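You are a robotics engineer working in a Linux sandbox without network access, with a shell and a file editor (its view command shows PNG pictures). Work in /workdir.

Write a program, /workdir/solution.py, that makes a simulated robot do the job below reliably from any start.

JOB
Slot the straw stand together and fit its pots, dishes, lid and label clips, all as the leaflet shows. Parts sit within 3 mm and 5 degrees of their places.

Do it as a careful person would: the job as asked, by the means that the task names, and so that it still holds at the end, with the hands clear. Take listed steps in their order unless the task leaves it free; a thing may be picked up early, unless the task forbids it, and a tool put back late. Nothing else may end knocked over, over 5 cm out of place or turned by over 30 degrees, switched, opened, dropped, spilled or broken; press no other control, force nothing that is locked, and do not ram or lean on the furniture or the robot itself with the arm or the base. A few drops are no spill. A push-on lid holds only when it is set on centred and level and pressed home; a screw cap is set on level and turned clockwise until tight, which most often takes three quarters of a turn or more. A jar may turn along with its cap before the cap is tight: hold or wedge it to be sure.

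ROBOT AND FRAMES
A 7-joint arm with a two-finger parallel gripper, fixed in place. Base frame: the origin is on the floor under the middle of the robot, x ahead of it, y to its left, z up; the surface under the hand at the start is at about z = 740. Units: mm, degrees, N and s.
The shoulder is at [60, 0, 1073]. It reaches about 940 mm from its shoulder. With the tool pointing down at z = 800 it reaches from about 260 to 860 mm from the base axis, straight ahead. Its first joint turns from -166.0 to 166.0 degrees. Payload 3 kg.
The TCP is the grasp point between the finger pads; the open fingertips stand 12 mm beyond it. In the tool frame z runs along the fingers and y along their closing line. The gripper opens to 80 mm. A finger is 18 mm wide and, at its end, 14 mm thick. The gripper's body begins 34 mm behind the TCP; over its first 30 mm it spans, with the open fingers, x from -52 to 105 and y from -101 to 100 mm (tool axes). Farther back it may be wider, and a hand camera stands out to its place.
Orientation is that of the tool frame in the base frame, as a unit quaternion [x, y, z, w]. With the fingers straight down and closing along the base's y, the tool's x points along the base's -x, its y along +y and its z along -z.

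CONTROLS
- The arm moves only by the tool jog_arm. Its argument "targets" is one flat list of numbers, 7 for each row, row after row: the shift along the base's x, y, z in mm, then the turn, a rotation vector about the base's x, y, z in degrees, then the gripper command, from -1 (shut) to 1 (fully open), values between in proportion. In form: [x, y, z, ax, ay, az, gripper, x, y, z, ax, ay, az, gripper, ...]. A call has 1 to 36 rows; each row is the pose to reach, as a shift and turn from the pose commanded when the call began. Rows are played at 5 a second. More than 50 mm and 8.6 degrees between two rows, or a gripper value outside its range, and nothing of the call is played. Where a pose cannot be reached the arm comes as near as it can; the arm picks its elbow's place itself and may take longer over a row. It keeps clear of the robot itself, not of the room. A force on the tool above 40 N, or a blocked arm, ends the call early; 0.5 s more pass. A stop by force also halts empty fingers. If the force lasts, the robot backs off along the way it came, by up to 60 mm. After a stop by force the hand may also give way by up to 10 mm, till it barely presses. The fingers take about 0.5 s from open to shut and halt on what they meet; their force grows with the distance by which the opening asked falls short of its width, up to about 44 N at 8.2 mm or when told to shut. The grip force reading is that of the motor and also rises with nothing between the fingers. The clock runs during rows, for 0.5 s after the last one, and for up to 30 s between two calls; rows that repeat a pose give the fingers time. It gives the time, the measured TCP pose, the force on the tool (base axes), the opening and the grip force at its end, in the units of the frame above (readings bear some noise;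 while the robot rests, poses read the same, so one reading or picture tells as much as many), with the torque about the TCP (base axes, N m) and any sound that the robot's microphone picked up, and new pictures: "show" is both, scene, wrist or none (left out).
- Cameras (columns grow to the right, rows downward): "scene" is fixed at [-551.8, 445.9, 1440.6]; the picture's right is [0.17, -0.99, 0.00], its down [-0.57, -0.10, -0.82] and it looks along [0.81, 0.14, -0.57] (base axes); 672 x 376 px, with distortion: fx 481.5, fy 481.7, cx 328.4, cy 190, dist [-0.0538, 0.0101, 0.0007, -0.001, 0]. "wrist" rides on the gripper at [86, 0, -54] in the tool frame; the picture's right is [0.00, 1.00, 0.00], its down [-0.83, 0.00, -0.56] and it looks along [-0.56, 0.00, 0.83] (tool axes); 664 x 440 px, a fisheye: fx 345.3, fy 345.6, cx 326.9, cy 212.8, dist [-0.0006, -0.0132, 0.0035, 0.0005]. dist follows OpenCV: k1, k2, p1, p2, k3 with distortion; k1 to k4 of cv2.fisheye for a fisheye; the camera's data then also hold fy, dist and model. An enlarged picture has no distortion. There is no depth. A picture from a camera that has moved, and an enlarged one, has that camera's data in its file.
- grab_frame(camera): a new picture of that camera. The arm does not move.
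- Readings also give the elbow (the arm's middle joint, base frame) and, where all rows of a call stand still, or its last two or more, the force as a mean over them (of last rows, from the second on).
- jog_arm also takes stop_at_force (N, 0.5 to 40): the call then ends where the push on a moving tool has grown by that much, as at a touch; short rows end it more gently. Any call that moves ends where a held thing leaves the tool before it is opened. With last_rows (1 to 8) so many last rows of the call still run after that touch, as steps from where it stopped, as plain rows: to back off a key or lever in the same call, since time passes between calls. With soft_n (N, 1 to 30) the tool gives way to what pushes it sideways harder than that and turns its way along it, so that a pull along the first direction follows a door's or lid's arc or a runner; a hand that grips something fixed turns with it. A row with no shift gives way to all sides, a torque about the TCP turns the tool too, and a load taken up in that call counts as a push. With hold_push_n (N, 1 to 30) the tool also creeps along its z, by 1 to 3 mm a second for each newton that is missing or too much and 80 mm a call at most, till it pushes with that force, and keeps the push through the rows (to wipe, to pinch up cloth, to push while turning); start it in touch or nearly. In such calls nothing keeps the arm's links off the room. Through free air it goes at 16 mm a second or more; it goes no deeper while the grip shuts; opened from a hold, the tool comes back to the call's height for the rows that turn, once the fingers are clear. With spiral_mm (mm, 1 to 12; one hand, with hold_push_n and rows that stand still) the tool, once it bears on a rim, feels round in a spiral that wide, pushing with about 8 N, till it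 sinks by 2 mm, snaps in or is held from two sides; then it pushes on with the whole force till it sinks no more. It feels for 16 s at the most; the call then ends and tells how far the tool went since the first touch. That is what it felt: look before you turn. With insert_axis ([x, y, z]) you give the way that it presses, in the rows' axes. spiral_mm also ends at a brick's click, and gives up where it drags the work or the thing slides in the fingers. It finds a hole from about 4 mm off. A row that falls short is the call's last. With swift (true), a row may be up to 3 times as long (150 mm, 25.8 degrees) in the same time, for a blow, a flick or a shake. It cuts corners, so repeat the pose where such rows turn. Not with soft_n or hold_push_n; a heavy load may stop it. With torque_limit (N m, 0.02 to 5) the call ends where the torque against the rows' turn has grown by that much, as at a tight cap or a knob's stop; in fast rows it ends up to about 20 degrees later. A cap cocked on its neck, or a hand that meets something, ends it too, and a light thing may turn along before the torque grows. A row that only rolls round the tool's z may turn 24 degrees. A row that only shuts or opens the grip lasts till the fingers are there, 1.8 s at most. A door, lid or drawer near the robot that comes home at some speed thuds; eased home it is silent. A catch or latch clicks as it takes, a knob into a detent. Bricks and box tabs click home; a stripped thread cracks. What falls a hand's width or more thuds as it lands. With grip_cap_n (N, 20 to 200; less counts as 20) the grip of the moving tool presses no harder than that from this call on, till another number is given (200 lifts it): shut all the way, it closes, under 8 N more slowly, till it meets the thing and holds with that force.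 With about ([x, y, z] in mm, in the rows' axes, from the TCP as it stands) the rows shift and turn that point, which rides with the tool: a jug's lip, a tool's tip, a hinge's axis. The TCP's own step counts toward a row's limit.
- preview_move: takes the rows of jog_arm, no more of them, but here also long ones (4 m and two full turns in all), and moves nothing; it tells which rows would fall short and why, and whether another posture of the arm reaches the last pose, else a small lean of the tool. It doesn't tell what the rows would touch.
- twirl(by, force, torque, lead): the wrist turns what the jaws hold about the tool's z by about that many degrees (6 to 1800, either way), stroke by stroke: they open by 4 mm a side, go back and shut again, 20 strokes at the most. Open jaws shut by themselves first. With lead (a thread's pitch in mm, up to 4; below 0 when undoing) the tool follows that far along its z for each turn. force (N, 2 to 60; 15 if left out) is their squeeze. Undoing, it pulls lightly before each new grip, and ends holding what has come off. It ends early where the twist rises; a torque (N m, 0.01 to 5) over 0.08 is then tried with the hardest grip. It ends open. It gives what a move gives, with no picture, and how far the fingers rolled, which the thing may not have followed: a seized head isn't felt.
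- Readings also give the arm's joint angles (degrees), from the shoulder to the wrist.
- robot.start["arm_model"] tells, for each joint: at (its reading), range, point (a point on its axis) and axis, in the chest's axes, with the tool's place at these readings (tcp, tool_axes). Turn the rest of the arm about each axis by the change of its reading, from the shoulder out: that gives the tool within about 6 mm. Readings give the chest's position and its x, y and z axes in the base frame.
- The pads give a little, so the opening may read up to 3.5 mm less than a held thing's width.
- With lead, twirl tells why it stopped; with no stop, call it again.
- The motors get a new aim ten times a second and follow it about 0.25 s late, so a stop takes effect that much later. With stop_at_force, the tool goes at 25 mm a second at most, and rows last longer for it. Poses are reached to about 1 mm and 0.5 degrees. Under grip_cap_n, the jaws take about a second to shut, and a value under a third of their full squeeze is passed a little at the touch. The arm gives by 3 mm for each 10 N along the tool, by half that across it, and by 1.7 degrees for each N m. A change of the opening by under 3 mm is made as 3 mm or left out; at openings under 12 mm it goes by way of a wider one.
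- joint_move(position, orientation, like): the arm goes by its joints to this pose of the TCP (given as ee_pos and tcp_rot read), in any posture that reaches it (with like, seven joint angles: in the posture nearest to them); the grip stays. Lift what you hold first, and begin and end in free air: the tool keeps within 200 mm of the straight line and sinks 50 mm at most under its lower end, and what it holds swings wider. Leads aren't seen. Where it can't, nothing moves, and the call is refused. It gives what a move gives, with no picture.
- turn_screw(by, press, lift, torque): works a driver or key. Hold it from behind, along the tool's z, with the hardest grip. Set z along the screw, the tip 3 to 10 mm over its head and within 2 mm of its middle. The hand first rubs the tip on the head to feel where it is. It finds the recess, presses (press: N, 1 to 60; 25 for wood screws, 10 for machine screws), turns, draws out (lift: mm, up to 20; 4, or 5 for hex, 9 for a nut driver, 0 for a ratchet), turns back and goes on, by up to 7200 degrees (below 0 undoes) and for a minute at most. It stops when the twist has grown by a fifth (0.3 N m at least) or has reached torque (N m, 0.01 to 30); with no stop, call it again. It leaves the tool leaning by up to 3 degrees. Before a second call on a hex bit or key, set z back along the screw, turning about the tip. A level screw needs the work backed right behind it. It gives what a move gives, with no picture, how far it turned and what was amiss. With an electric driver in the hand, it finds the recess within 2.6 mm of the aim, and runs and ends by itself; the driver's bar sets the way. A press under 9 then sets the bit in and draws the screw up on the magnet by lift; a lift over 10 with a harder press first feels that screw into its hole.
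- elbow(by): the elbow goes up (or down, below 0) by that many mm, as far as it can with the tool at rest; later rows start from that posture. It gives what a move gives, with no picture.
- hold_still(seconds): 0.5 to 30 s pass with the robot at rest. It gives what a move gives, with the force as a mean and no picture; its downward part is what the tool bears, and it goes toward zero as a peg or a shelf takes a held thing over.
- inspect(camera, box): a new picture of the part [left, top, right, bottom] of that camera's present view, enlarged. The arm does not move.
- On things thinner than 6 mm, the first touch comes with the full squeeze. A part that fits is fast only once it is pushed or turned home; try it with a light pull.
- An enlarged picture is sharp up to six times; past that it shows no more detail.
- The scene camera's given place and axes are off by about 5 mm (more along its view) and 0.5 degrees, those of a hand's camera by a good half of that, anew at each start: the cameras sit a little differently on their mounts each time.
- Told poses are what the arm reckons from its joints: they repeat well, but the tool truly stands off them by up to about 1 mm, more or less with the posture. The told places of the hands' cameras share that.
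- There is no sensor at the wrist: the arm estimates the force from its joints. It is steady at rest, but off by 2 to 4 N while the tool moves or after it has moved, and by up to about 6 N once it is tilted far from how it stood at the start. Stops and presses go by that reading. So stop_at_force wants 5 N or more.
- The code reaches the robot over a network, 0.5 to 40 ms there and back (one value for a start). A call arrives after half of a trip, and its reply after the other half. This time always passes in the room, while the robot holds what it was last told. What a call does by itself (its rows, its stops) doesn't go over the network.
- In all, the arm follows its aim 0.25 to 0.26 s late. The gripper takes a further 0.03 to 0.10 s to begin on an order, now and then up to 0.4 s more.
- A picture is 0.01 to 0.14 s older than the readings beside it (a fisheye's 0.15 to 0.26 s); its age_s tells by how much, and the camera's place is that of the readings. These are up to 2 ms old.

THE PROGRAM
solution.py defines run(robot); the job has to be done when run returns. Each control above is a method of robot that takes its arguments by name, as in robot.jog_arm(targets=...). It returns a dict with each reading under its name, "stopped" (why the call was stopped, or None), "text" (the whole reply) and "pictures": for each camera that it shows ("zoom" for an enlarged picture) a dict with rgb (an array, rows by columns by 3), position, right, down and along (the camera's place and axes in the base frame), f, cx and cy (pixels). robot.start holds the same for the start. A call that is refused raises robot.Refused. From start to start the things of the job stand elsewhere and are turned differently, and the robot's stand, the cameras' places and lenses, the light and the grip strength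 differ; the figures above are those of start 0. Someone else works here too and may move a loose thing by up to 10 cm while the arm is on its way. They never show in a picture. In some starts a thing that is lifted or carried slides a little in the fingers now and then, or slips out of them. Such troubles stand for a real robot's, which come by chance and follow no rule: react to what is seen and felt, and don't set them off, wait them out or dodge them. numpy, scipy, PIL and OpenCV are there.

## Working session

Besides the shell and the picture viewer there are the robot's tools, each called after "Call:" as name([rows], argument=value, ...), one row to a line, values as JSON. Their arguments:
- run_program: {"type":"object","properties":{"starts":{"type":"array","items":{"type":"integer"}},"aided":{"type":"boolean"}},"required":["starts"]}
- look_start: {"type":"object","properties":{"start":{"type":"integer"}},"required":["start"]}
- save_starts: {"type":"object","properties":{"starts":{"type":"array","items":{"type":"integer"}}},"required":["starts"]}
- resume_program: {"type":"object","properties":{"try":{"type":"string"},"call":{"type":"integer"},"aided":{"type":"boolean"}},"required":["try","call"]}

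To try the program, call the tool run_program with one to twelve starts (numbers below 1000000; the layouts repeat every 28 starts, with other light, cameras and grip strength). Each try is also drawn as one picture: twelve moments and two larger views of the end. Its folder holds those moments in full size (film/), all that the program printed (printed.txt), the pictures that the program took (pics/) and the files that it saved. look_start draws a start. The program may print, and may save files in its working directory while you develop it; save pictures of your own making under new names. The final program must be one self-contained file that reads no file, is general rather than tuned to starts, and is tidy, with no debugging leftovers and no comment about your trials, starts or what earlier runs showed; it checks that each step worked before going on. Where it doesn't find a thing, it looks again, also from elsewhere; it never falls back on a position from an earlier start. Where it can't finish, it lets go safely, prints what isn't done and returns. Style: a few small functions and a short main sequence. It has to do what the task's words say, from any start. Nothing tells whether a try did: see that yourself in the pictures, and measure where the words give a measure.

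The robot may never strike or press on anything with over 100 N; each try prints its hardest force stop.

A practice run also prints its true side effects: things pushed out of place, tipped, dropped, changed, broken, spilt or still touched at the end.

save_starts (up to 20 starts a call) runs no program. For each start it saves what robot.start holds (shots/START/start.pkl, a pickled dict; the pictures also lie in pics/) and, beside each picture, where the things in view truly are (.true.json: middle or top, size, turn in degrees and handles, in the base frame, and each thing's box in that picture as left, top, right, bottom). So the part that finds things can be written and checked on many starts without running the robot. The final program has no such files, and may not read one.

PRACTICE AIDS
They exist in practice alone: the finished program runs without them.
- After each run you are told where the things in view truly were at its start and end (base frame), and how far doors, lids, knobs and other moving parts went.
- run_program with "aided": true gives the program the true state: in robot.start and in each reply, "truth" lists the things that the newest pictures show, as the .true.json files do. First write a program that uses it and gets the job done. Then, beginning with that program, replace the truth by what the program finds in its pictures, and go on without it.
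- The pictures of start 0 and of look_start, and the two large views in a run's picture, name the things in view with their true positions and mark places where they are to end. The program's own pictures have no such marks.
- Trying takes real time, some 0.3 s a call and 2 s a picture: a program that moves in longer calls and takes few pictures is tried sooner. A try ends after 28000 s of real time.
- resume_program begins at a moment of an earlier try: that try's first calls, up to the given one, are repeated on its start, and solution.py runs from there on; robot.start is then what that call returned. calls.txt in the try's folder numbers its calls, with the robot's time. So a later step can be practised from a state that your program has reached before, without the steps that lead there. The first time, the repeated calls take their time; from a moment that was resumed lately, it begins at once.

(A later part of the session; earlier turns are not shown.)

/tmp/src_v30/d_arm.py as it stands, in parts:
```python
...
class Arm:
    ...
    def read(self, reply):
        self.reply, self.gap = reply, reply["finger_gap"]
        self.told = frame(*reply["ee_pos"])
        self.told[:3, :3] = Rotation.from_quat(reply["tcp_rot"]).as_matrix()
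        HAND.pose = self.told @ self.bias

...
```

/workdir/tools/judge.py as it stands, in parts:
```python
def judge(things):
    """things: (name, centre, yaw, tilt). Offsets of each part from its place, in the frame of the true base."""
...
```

Call:
run_program(starts=[5600,5630,5659,5689,5718,5748,5777,5807,5836,5866], aided=false)

```text
start 5600: the program ran to its end; ended at 687 s after 347 calls; force stops 0; side effects: none; picture: runs/041_start5600/film.png
truly, at the start (base frame, mm): stand base middle [457.0, 560.0, 749.0], turned -155.0 degrees; cross panel middle [189.0, 699.0, 798.0], turned -66.0 degrees; low slotted board middle [532.0, 290.0, 766.0], turned -46.0 degrees; cross panel middle [211.0, 651.0, 798.0], turned -66.0 degrees; medium slotted board middle [570.0, 326.0, 781.0], turned -46.0 degrees; cross panel middle [232.0, 604.0, 798.0], turned -66.0 degrees; tall slotted board middle [607.0, 362.0, 808.0], turned -46.0 degrees; green straw pot middle [180.0, 395.0, 790.0], turned -9.0 degrees; sugar dish middle [361.0, 210.0, 763.0], turned 155.0 degrees; green label clip middle [-18.0, 641.0, 757.0], turned 144.0 degrees; yellow straw pot middle [108.0, 760.0, 790.0], turned 125.0 degrees; sugar dish middle [270.0, 455.0, 763.0], turned -32.0 degrees; yellow label clip middle [34.0, 680.0, 757.0], turned -126.0 degrees; dish lid middle [299.0, 288.0, 754.0], turned -68.0 degrees; panel rest middle [211.0, 651.0, 751.0], turned 24.0 degrees
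truly, at the end (base frame, mm): stand base middle [460.0, 555.0, 749.0], turned -155.0 degrees; cross panel middle [459.0, 555.0, 798.0], turned -155.0 degrees; low slotted board middle [437.0, 605.0, 776.0], turned -155.0 degrees; cross panel middle [536.0, 590.0, 798.0], turned -155.0 degrees; medium slotted board middle [456.0, 563.0, 791.0], turned -155.0 degrees; cross panel middle [383.0, 521.0, 798.0], turned -155.0 degrees; tall slotted board middle [482.0, 506.0, 818.0], turned -155.0 degrees; green straw pot middle [507.0, 552.0, 808.0], turned 24.0 degrees; sugar dish middle [409.0, 567.0, 781.0], turned -156.0 degrees; green label clip middle [520.0, 523.0, 883.0], turned 25.0 degrees; yellow straw pot middle [430.0, 517.0, 808.0], turned -156.0 degrees; sugar dish middle [484.0, 601.0, 781.0], turned 25.0 degrees; yellow label clip middle [443.0, 489.0, 883.0], turned 25.0 degrees; dish lid middle [485.0, 601.0, 811.0], turned -155.0 degrees; board rest middle [570.0, 326.0, 751.0], turned -46.0 degrees; panel rest middle [210.0, 653.0, 751.0], turned 24.0 degrees
The stand is built.

start 5630: the program ran to its end; ended at 659 s after 345 calls; force stops 0; side effects: none; picture: runs/041_start5630/film.png
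truly, at the start (base frame, mm): stand base middle [435.0, 364.0, 749.0], turned -49.0 degrees; cross panel middle [311.0, 667.0, 798.0], turned -40.0 degrees; low slotted board middle [649.0, 154.0, 766.0], turned -47.0 degrees; cross panel middle [351.0, 634.0, 798.0], turned -40.0 degrees; medium slotted board middle [687.0, 190.0, 781.0], turned -47.0 degrees; cross panel middle [391.0, 600.0, 798.0], turned -40.0 degrees; tall slotted board middle [725.0, 225.0, 808.0], turned -47.0 degrees; green straw pot middle [306.0, 298.0, 790.0], turned 153.0 degrees; sugar dish middle [682.0, 471.0, 763.0], turned -63.0 degrees; green label clip middle [507.0, 533.0, 757.0], turned -7.0 degrees; yellow straw pot middle [242.0, 505.0, 790.0], turned 179.0 degrees; sugar dish middle [637.0, 45.0, 763.0], turned 66.0 degrees; yellow label clip middle [169.0, 782.0, 757.0], turned 68.0 degrees; dish lid middle [565.0, 139.0, 754.0], turned 151.0 degrees; board rest middle [687.0, 190.0, 751.0], turned -47.0 degrees
truly, at the end (base frame, mm): stand base middle [430.0, 360.0, 749.0], turned -49.0 degrees; cross panel middle [431.0, 361.0, 798.0], turned 131.0 degrees; low slotted board middle [471.0, 396.0, 776.0], turned 131.0 degrees; cross panel middle [486.0, 297.0, 798.0], turned 131.0 degrees; medium slotted board middle [436.0, 366.0, 791.0], turned 131.0 degrees; cross panel middle [375.0, 424.0, 798.0], turned 131.0 degrees; tall slotted board middle [390.0, 325.0, 818.0], turned 131.0 degrees; green straw pot middle [441.0, 314.0, 808.0], turned 131.0 degrees; sugar dish middle [427.0, 412.0, 781.0], turned 131.0 degrees; green label clip middle [418.0, 294.0, 883.0], turned 131.0 degrees; yellow straw pot middle [385.0, 378.0, 808.0], turned 131.0 degrees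; sugar dish middle [482.0, 349.0, 781.0], turned 131.0 degrees; yellow label clip middle [363.0, 357.0, 883.0], turned 131.0 degrees; dish lid middle [481.0, 349.0, 811.0], turned -49.0 degrees; panel rest middle [351.0, 633.0, 751.0], turned 49.0 degrees
The stand is built.

start 5659: the program ran to its end; ended at 721 s after 373 calls; force stops 0; side effects: none; picture: runs/041_start5659/film.png
truly, at the start (base frame, mm): stand base middle [577.0, 435.0, 749.0], turned 52.0 degrees; cross panel middle [305.0, 586.0, 798.0], turned -38.0 degrees; low slotted board middle [750.0, 162.0, 766.0], turned -33.0 degrees; cross panel middle [346.0, 554.0, 798.0], turned -38.0 degrees; medium slotted board middle [778.0, 206.0, 781.0], turned -33.0 degrees; cross panel middle [387.0, 522.0, 798.0], turned -38.0 degrees; tall slotted board middle [806.0, 249.0, 808.0], turned -33.0 degrees; green straw pot middle [139.0, 639.0, 790.0], turned -29.0 degrees; sugar dish middle [674.0, 39.0, 763.0], turned -103.0 degrees; green label clip middle [196.0, 571.0, 757.0], turned 48.0 degrees; yellow straw pot middle [414.0, 327.0, 790.0], turned 59.0 degrees; sugar dish middle [601.0, 177.0, 763.0], turned -176.0 degrees; yellow label clip middle [506.0, 586.0, 757.0], turned -80.0 degrees; dish lid middle [495.0, 245.0, 754.0], turned 6.0 degrees
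truly, at the end (base frame, mm): stand base middle [574.0, 437.0, 749.0], turned 52.0 degrees; cross panel middle [573.0, 437.0, 798.0], turned -128.0 degrees; low slotted board middle [530.0, 470.0, 776.0], turned -128.0 degrees; cross panel middle [625.0, 503.0, 798.0], turned -128.0 degrees; medium slotted board middle [567.0, 442.0, 791.0], turned -128.0 degrees; cross panel middle [522.0, 371.0, 798.0], turned -128.0 degrees; tall slotted board middle [616.0, 404.0, 818.0], turned 52.0 degrees; green straw pot middle [617.0, 456.0, 808.0], turned -128.0 degrees; sugar dish middle [523.0, 423.0, 781.0], turned -128.0 degrees; green label clip middle [642.0, 437.0, 883.0], turned 52.0 degrees; yellow straw pot middle [565.0, 389.0, 808.0], turned 52.0 degrees; sugar dish middle [575.0, 489.0, 781.0], turned -128.0 degrees; yellow label clip middle [590.0, 371.0, 883.0], turned -128.0 degrees; dish lid middle [575.0, 490.0, 811.0], turned -128.0 degrees; board rest middle [778.0, 206.0, 751.0], turned -32.0 degrees; panel rest middle [347.0, 554.0, 751.0], turned 52.0 degrees
green pot: it is not where it was
The stand is built.

start 5689: the program ran to its end; ended at 622 s after 334 calls; force stops 0; side effects: none; picture: runs/041_start5689/film.png
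truly, at the start (base frame, mm): stand base middle [411.0, 448.0, 749.0], turned -47.0 degrees; cross panel middle [190.0, 624.0, 798.0], turned -43.0 degrees; low slotted board middle [585.0, 194.0, 766.0], turned -20.0 degrees; cross panel middle [228.0, 589.0, 798.0], turned -43.0 degrees; medium slotted board middle [603.0, 243.0, 781.0], turned -20.0 degrees; cross panel middle [266.0, 553.0, 798.0], turned -43.0 degrees; tall slotted board middle [621.0, 292.0, 808.0], turned -20.0 degrees; green straw pot middle [-23.0, 576.0, 790.0], turned 111.0 degrees; sugar dish middle [417.0, 125.0, 763.0], turned 101.0 degrees; green label clip middle [196.0, 448.0, 757.0], turned 175.0 degrees; yellow straw pot middle [131.0, 508.0, 790.0], turned 108.0 degrees; sugar dish middle [498.0, 54.0, 763.0], turned 61.0 degrees; yellow label clip middle [13.0, 665.0, 757.0], turned -87.0 degrees; dish lid middle [255.0, 386.0, 754.0], turned 91.0 degrees; panel rest middle [228.0, 589.0, 751.0], turned 47.0 degrees
truly, at the end (base frame, mm): stand base middle [408.0, 444.0, 749.0], turned -47.0 degrees; cross panel middle [408.0, 444.0, 798.0], turned 133.0 degrees; low slotted board middle [448.0, 481.0, 776.0], turned -47.0 degrees; cross panel middle [466.0, 383.0, 798.0], turned 133.0 degrees; medium slotted board middle [414.0, 450.0, 791.0], turned -47.0 degrees; cross panel middle [351.0, 506.0, 798.0], turned 133.0 degrees; tall slotted board middle [369.0, 407.0, 818.0], turned -47.0 degrees; green straw pot middle [420.0, 397.0, 808.0], turned 133.0 degrees; sugar dish middle [402.0, 496.0, 781.0], turned 133.0 degrees; green label clip middle [397.0, 378.0, 883.0], turned 133.0 degrees; yellow straw pot middle [362.0, 460.0, 808.0], turned 133.0 degrees;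 sugar dish middle [460.0, 433.0, 781.0], turned 132.0 degrees; yellow label clip middle [340.0, 439.0, 883.0], turned -47.0 degrees; dish lid middle [460.0, 434.0, 811.0], turned -48.0 degrees; panel rest middle [228.0, 589.0, 751.0], turned 47.0 degrees
The stand is built.

start 5718: the program ran to its end; ended at 690 s after 367 calls; force stops 0; side effects: none; picture: runs/041_start5718/film.png
truly, at the start (base frame, mm): stand base middle [552.0, 358.0, 749.0], turned 140.0 degrees; cross panel middle [416.0, 633.0, 798.0], turned -58.0 degrees; low slotted board middle [757.0, 211.0, 766.0], turned -29.0 degrees; cross panel middle [444.0, 589.0, 798.0], turned -58.0 degrees; medium slotted board middle [783.0, 256.0, 781.0], turned -29.0 degrees; cross panel middle [471.0, 545.0, 798.0], turned -58.0 degrees; tall slotted board middle [809.0, 301.0, 808.0], turned -29.0 degrees; green straw pot middle [178.0, 623.0, 790.0], turned -160.0 degrees; sugar dish middle [431.0, 267.0, 763.0], turned 54.0 degrees; green label clip middle [250.0, 724.0, 757.0], turned -146.0 degrees; yellow straw pot middle [305.0, 466.0, 790.0], turned -101.0 degrees; sugar dish middle [697.0, 114.0, 763.0], turned -149.0 degrees; yellow label clip middle [321.0, 763.0, 757.0], turned -91.0 degrees; dish lid middle [362.0, 340.0, 754.0], turned -131.0 degrees; panel rest middle [444.0, 589.0, 751.0], turned 32.0 degrees; board rest middle [783.0, 256.0, 751.0], turned -29.0 degrees
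truly, at the end (base frame, mm): stand base middle [550.0, 355.0, 749.0], turned 140.0 degrees; cross panel middle [550.0, 356.0, 798.0], turned -40.0 degrees; low slotted board middle [514.0, 314.0, 776.0], turned -40.0 degrees; cross panel middle [486.0, 410.0, 798.0], turned -40.0 degrees; medium slotted board middle [544.0, 350.0, 791.0], turned -40.0 degrees; cross panel middle [614.0, 301.0, 798.0], turned -40.0 degrees; tall slotted board middle [585.0, 397.0, 818.0], turned -40.0 degrees; green straw pot middle [532.0, 400.0, 808.0], turned 140.0 degrees; sugar dish middle [561.0, 304.0, 781.0], turned 140.0 degrees; green label clip middle [553.0, 424.0, 883.0], turned -40.0 degrees; yellow straw pot middle [595.0, 346.0, 808.0], turned -40.0 degrees; sugar dish middle [498.0, 360.0, 781.0], turned -40.0 degrees; yellow label clip middle [617.0, 370.0, 883.0], turned 139.0 degrees; dish lid middle [498.0, 360.0, 811.0], turned 140.0 degrees; board rest middle [783.0, 256.0, 751.0], turned -29.0 degrees; panel rest middle [444.0, 589.0, 751.0], turned 32.0 degrees
lid: it is not where it was
The stand is built.

start 5748: the program ran to its end; ended at 668 s after 345 calls; force stops 0; side effects: none; picture: runs/041_start5748/film.png
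truly, at the start (base frame, mm): stand base middle [577.0, 420.0, 749.0], turned 64.0 degrees; cross panel middle [363.0, 695.0, 798.0], turned -45.0 degrees; low slotted board middle [718.0, 182.0, 766.0], turned -22.0 degrees; cross panel middle [400.0, 658.0, 798.0], turned -45.0 degrees; medium slotted board middle [737.0, 230.0, 781.0], turned -22.0 degrees; cross panel middle [436.0, 621.0, 798.0], turned -45.0 degrees; tall slotted board middle [757.0, 278.0, 808.0], turned -22.0 degrees; green straw pot middle [290.0, 445.0, 790.0], turned 157.0 degrees; sugar dish middle [414.0, 307.0, 763.0], turned 139.0 degrees; green label clip middle [329.0, 566.0, 757.0], turned -149.0 degrees; yellow straw pot middle [161.0, 585.0, 790.0], turned -65.0 degrees; sugar dish middle [534.0, 197.0, 763.0], turned 53.0 degrees; yellow label clip middle [230.0, 697.0, 757.0], turned 80.0 degrees; dish lid middle [365.0, 368.0, 754.0], turned -130.0 degrees
truly, at the end (base frame, mm): stand base middle [574.0, 421.0, 749.0], turned 64.0 degrees; cross panel middle [574.0, 421.0, 798.0], turned -116.0 degrees; low slotted board middle [525.0, 445.0, 776.0], turned -116.0 degrees; cross panel middle [610.0, 497.0, 798.0], turned -116.0 degrees; medium slotted board middle [566.0, 425.0, 791.0], turned -116.0 degrees; cross panel middle [537.0, 345.0, 798.0], turned -116.0 degrees; tall slotted board middle [622.0, 398.0, 818.0], turned -116.0 degrees; green straw pot middle [612.0, 450.0, 808.0], turned -115.0 degrees; sugar dish middle [564.0, 473.0, 781.0], turned -116.0 degrees; green label clip middle [640.0, 436.0, 883.0], turned -116.0 degrees; yellow straw pot middle [575.0, 374.0, 808.0], turned 65.0 degrees; sugar dish middle [527.0, 397.0, 781.0], turned -115.0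 degrees; yellow label clip middle [604.0, 360.0, 883.0], turned 64.0 degrees; dish lid middle [565.0, 473.0, 811.0], turned -116.0 degrees; board rest middle [737.0, 230.0, 751.0], turned -22.0 degrees
The stand is built.

start 5777: the program ran to its end; ended at 645 s after 344 calls; force stops 0; side effects: none; picture: runs/041_start5777/film.png
truly, at the start (base frame, mm): stand base middle [823.0, -178.0, 749.0], turned -91.0 degrees; cross panel middle [779.0, 130.0, 798.0], turned -84.0 degrees; low slotted board middle [674.0, -442.0, 766.0], turned -70.0 degrees; cross panel middle [784.0, 79.0, 798.0], turned -84.0 degrees; medium slotted board middle [723.0, -424.0, 781.0], turned -70.0 degrees; cross panel middle [790.0, 27.0, 798.0], turned -84.0 degrees; tall slotted board middle [772.0, -407.0, 808.0], turned -70.0 degrees; green straw pot middle [754.0, 293.0, 790.0], turned -177.0 degrees; sugar dish middle [583.0, -261.0, 763.0], turned -69.0 degrees; green label clip middle [608.0, -86.0, 757.0], turned 56.0 degrees; yellow straw pot middle [620.0, 64.0, 790.0], turned 102.0 degrees; sugar dish middle [589.0, -401.0, 763.0], turned 89.0 degrees; yellow label clip middle [813.0, 212.0, 757.0], turned -65.0 degrees; dish lid middle [661.0, -181.0, 754.0], turned 112.0 degrees; panel rest middle [784.0, 79.0, 751.0], turned 6.0 degrees
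truly, at the end (base frame, mm): stand base middle [781.0, -169.0, 749.0], turned -91.0 degrees; cross panel middle [781.0, -169.0, 798.0], turned -91.0 degrees; low slotted board middle [727.0, -168.0, 776.0], turned -91.0 degrees; cross panel middle [783.0, -84.0, 798.0], turned -91.0 degrees; medium slotted board middle [773.0, -168.0, 791.0], turned -91.0 degrees; cross panel middle [780.0, -253.0, 798.0], turned -91.0 degrees; tall slotted board middle [835.0, -170.0, 818.0], turned -91.0 degrees; green straw pot middle [805.0, -128.0, 808.0], turned 89.0 degrees; sugar dish middle [751.0, -125.0, 781.0], turned -91.0 degrees; green label clip middle [836.0, -127.0, 883.0], turned 89.0 degrees; yellow straw pot middle [803.0, -211.0, 808.0], turned 89.0 degrees; sugar dish middle [750.0, -210.0, 781.0], turned 89.0 degrees; yellow label clip middle [835.0, -211.0, 883.0], turned -91.0 degrees; dish lid middle [752.0, -125.0, 811.0], turned 89.0 degrees; board rest middle [723.0, -425.0, 751.0], turned -70.0 degrees; panel rest middle [785.0, 79.0, 751.0], turned 6.0 degrees
The stand is built.

start 5807: the program ran to its end; ended at 591 s after 328 calls; force stops 0; side effects: none; picture: runs/041_start5807/film.png
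truly, at the start (base frame, mm): stand base middle [619.0, 269.0, 749.0], turned 6.0 degrees; cross panel middle [400.0, 450.0, 798.0], turned -35.0 degrees; low slotted board middle [726.0, 16.0, 766.0], turned -50.0 degrees; cross panel middle [442.0, 420.0, 798.0], turned -35.0 degrees; medium slotted board middle [767.0, 49.0, 781.0], turned -50.0 degrees; cross panel middle [484.0, 389.0, 798.0], turned -35.0 degrees; tall slotted board middle [807.0, 82.0, 808.0], turned -50.0 degrees; green straw pot middle [311.0, 269.0, 790.0], turned -24.0 degrees; sugar dish middle [531.0, 21.0, 763.0], turned 169.0 degrees; green label clip middle [403.0, 567.0, 757.0], turned -128.0 degrees; yellow straw pot middle [235.0, 451.0, 790.0], turned 157.0 degrees; sugar dish middle [658.0, -57.0, 763.0], turned -157.0 degrees; yellow label clip middle [298.0, 687.0, 757.0], turned 133.0 degrees; dish lid middle [414.0, 152.0, 754.0], turned 30.0 degrees; board rest middle [767.0, 49.0, 751.0], turned -50.0 degrees
truly, at the end (base frame, mm): stand base middle [621.0, 265.0, 749.0], turned 7.0 degrees; cross panel middle [621.0, 265.0, 798.0], turned 7.0 degrees; low slotted board middle [627.0, 211.0, 776.0], turned -173.0 degrees; cross panel middle [537.0, 255.0, 798.0], turned 7.0 degrees; medium slotted board middle [622.0, 257.0, 791.0], turned -173.0 degrees; cross panel middle [704.0, 274.0, 798.0], turned 7.0 degrees; tall slotted board middle [615.0, 318.0, 818.0], turned 7.0 degrees; green straw pot middle [576.0, 282.0, 808.0], turned 7.0 degrees; sugar dish middle [667.0, 238.0, 781.0], turned -174.0 degrees; green label clip middle [574.0, 314.0, 883.0], turned -173.0 degrees; yellow straw pot middle [660.0, 291.0, 808.0], turned 7.0 degrees; sugar dish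 middle [583.0, 230.0, 781.0], turned -174.0 degrees; yellow label clip middle [656.0, 323.0, 883.0], turned -173.0 degrees; dish lid middle [583.0, 229.0, 811.0], turned -174.0 degrees; panel rest middle [442.0, 419.0, 751.0], turned 55.0 degrees; board rest middle [766.0, 49.0, 751.0], turned -51.0 degrees
The stand is built.

start 5836: the program ran to its end; ended at 722 s after 369 calls; force stops 0; side effects: none; picture: runs/041_start5836/film.png
truly, at the start (base frame, mm): stand base middle [640.0, 228.0, 749.0], turned 57.0 degrees; cross panel middle [355.0, 395.0, 798.0], turned -43.0 degrees; low slotted board middle [745.0, 0.0, 766.0], turned -71.0 degrees; cross panel middle [393.0, 360.0, 798.0], turned -43.0 degrees; medium slotted board middle [794.0, 17.0, 781.0], turned -71.0 degrees; cross panel middle [431.0, 325.0, 798.0], turned -43.0 degrees; tall slotted board middle [843.0, 34.0, 808.0], turned -71.0 degrees; green straw pot middle [433.0, 178.0, 790.0], turned 168.0 degrees; sugar dish middle [618.0, -57.0, 763.0], turned -51.0 degrees; green label clip middle [471.0, 488.0, 757.0], turned -94.0 degrees; yellow straw pot middle [173.0, 405.0, 790.0], turned 134.0 degrees; sugar dish middle [702.0, -171.0, 763.0], turned 141.0 degrees; yellow label clip middle [616.0, 434.0, 757.0], turned 135.0 degrees; dish lid middle [498.0, 70.0, 754.0], turned -49.0 degrees; panel rest middle [393.0, 360.0, 751.0], turned 47.0 degrees; leaflet middle [631.0, 652.0, 873.0], turned -34.0 degrees
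truly, at the end (base frame, mm): stand base middle [638.0, 230.0, 749.0], turned 57.0 degrees; cross panel middle [638.0, 229.0, 798.0], turned -123.0 degrees; low slotted board middle [593.0, 259.0, 776.0], turned -123.0 degrees; cross panel middle [684.0, 300.0, 798.0], turned -123.0 degrees; medium slotted board middle [631.0, 234.0, 791.0], turned -123.0 degrees; cross panel middle [592.0, 159.0, 798.0], turned -123.0 degrees; tall slotted board middle [683.0, 200.0, 818.0], turned 57.0 degrees; green straw pot middle [680.0, 252.0, 808.0], turned -123.0 degrees; sugar dish middle [635.0, 281.0, 781.0], turned 57.0 degrees; green label clip middle [707.0, 236.0, 883.0], turned -123.0 degrees; yellow straw pot middle [634.0, 181.0, 808.0], turned -123.0 degrees; sugar dish middle [589.0, 211.0, 781.0], turned -124.0 degrees; yellow label clip middle [661.0, 166.0, 883.0], turned -123.0 degrees; dish lid middle [635.0, 281.0, 811.0], turned -123.0 degrees; board rest middle [793.0, 17.0, 751.0], turned -71.0 degrees
medium board: stopped in row 4: the held thing left the tool; the commanded pose is now the measured one
The stand is built.

start 5866: the program ran to its end; ended at 706 s after 374 calls; force stops 0; side effects: none; picture: runs/041_start5866/film.png
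truly, at the start (base frame, mm): stand base middle [576.0, 464.0, 749.0], turned -40.0 degrees; cross panel middle [378.0, 692.0, 798.0], turned -41.0 degrees; low slotted board middle [747.0, 207.0, 766.0], turned -11.0 degrees; cross panel middle [417.0, 658.0, 798.0], turned -41.0 degrees; medium slotted board middle [757.0, 258.0, 781.0], turned -11.0 degrees; cross panel middle [457.0, 624.0, 798.0], turned -41.0 degrees; tall slotted board middle [767.0, 309.0, 808.0], turned -11.0 degrees; green straw pot middle [310.0, 458.0, 790.0], turned -31.0 degrees; sugar dish middle [491.0, 335.0, 763.0], turned -29.0 degrees; green label clip middle [361.0, 527.0, 757.0], turned -65.0 degrees; yellow straw pot middle [207.0, 810.0, 790.0], turned -16.0 degrees; sugar dish middle [590.0, 189.0, 763.0], turned -104.0 degrees; yellow label clip middle [234.0, 527.0, 757.0], turned 147.0 degrees; dish lid middle [390.0, 336.0, 754.0], turned -30.0 degrees
truly, at the end (base frame, mm): stand base middle [574.0, 462.0, 749.0], turned -40.0 degrees; cross panel middle [574.0, 462.0, 798.0], turned -40.0 degrees; low slotted board middle [539.0, 420.0, 776.0], turned -40.0 degrees; cross panel middle [510.0, 516.0, 798.0], turned -40.0 degrees; medium slotted board middle [568.0, 456.0, 791.0], turned -40.0 degrees; cross panel middle [638.0, 407.0, 798.0], turned -40.0 degrees; tall slotted board middle [608.0, 503.0, 818.0], turned -40.0 degrees; green straw pot middle [556.0, 505.0, 808.0], turned -40.0 degrees; sugar dish middle [521.0, 465.0, 781.0], turned -41.0 degrees; green label clip middle [577.0, 530.0, 883.0], turned 140.0 degrees; yellow straw pot middle [620.0, 451.0, 808.0], turned 140.0 degrees; sugar dish middle [584.0, 410.0, 781.0], turned -40.0 degrees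; yellow label clip middle [641.0, 475.0, 883.0], turned -40.0 degrees; dish lid middle [522.0, 466.0, 811.0], turned -40.0 degrees; board rest middle [757.0, 259.0, 751.0], turned -11.0 degrees; panel rest middle [417.0, 658.0, 751.0], turned 49.0 degrees
yellow clip: stopped in row 3: the held thing left the tool; the commanded pose is now the measured one
The stand is built.
```

```bash
cd /workdir && cat > /tmp/e41.py <<'EOF'
import numpy as np
exec(open('/workdir/tools/judge.py').read())
N=['stand base','cross panel','low slotted board','cross panel','medium slotted board','cross panel','tall slotted board','green straw pot','sugar dish','green label clip','yellow straw pot','sugar dish','yellow label clip','dish lid']
D={5600:"460 555 749 -155 459 555 798 -155 437 605 776 -155 536 590 798 -155 456 563 791 -155 383 521 798 -155 482 506 818 -155 507 552 808 24 409 567 781 -156 520 523 883 25 430 517 808 -156 484 601 781 25 443 489 883 25 485 601 811 -155",
5630:"430 360 749 -49 431 361 798 131 471 396 776 131 486 297 798 131 436 366 791 131 375 424 798 131 390 325 818 131 441 314 808 131 427 412 781 131 418 294 883 131 385 378 808 131 482 349 781 131 363 357 883 131 481 349 811 -49",
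5659:"574 437 749 52 573 437 798 -128 530 470 776 -128 625 503 798 -128 567 442 791 -128 522 371 798 -128 616 404 818 52 617 456 808 -128 523 423 781 -128 642 437 883 52 565 389 808 52 575 489 781 -128 590 371 883 -128 575 490 811 -128",
5689:"408 444 749 -47 408 444 798 133 448 481 776 -47 466 383 798 133 414 450 791 -47 351 506 798 133 369 407 818 -47 420 397 808 133 402 496 781 133 397 378 883 133 362 460 808 133 460 433 781 132 340 439 883 -47 460 434 811 -48",
5718:"550 355 749 140 550 356 798 -40 514 314 776 -40 486 410 798 -40 544 350 791 -40 614 301 798 -40 585 397 818 -40 532 400 808 140 561 304 781 140 553 424 883 -40 595 346 808 -40 498 360 781 -40 617 370 883 139 498 360 811 140",
5748:"574 421 749 64 574 421 798 -116 525 445 776 -116 610 497 798 -116 566 425 791 -116 537 345 798 -116 622 398 818 -116 612 450 808 -115 564 473 781 -116 640 436 883 -116 575 374 808 65 527 397 781 -115 604 360 883 64 565 473 811 -116",
5777:"781 -169 749 -91 781 -169 798 -91 727 -168 776 -91 783 -84 798 -91 773 -168 791 -91 780 -253 798 -91 835 -170 818 -91 805 -128 808 89 751 -125 781 -91 836 -127 883 89 803 -211 808 89 750 -210 781 89 835 -211 883 -91 752 -125 811 89",
5807:"621 265 749 7 621 265 798 7 627 211 776 -173 537 255 798 7 622 257 791 -173 704 274 798 7 615 318 818 7 576 282 808 7 667 238 781 -174 574 314 883 -173 660 291 808 7 583 230 781 -174 656 323 883 -173 583 229 811 -174",
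5836:"638 230 749 57 638 229 798 -123 593 259 776 -123 684 300 798 -123 631 234 791 -123 592 159 798 -123 683 200 818 57 680 252 808 -123 635 281 781 57 707 236 883 -123 634 181 808 -123 589 211 781 -124 661 166 883 -123 635 281 811 -123",
5866:"574 462 749 -40 574 462 798 -40 539 420 776 -40 510 516 798 -40 568 456 791 -40 638 407 798 -40 608 503 818 -40 556 505 808 -40 521 465 781 -41 577 530 883 140 620 451 808 140 584 410 781 -40 641 475 883 -40 522 466 811 -40"}
for s,t in D.items():
    a=np.array(t.split(),float).reshape(-1,4); print(s,judge([(n,r[:3].tolist(),r[3],0) for n,r in zip(N,a)]))
EOF
python3 /tmp/e41.py; cat > tools/ends.py <<'EOF'
import cv2, glob, sys, numpy as np
ims=[]
for d in sorted(glob.glob('/workdir/runs/%s_*'%sys.argv[1])):
    im=cv2.imread(sorted(glob.glob(d+'/film/*'))[-1])[40:300,170:470]; im=cv2.resize(im,None,fx=1.1,fy=1.1)
    cv2.putText(im,d[-4:],(4,18),0,0.6,(0,0,255),2); ims.append(im)
while len(ims)%5: ims.append(ims[0]*0)
cv2.imwrite('/tmp/ends.png',np.vstack([np.hstack(ims[k:k+5]) for k in range(0,len(ims),5)]))
EOF
python3 tools/ends.py 041
```

```text
5600 listed 13/13 worst 1.9 mm (yellow label clip [1.3, -1.4, 0.0]) turn 1 tilt 0
5630 listed 13/13 worst 1.6 mm (green label clip [0.1, -1.6, 0.0]) turn 0 tilt 0
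5659 listed 13/13 worst 1.5 mm (yellow straw pot [1.4, -0.5, 0.0]) turn 0 tilt 0
5689 listed 13/13 worst 1.6 mm (sugar dish [-1.5, 0.5, 0.0]) turn 1 tilt 0
5718 listed 13/13 worst 2.0 mm (yellow straw pot [-1.7, -1.0, 0.0]) turn 1 tilt 0
5748 listed 13/13 worst 1.7 mm (green straw pot [-0.7, -1.6, 0.0]) turn 1 tilt 0
5777 listed 13/13 worst 2.0 mm (dish lid [-1.5, 1.2, 0.5]) turn 0 tilt 0
5807 listed 13/13 worst 2.0 mm (yellow straw pot [-0.1, -1.9, 0.0]) turn 1 tilt 0
5836 listed 13/13 worst 1.3 mm (yellow straw pot [1.3, 0.3, 0.0]) turn 1 tilt 0
5866 listed 13/13 worst 2.6 mm (sugar dish [-0.9, -2.4, 0.0]) turn 1 tilt 0
```

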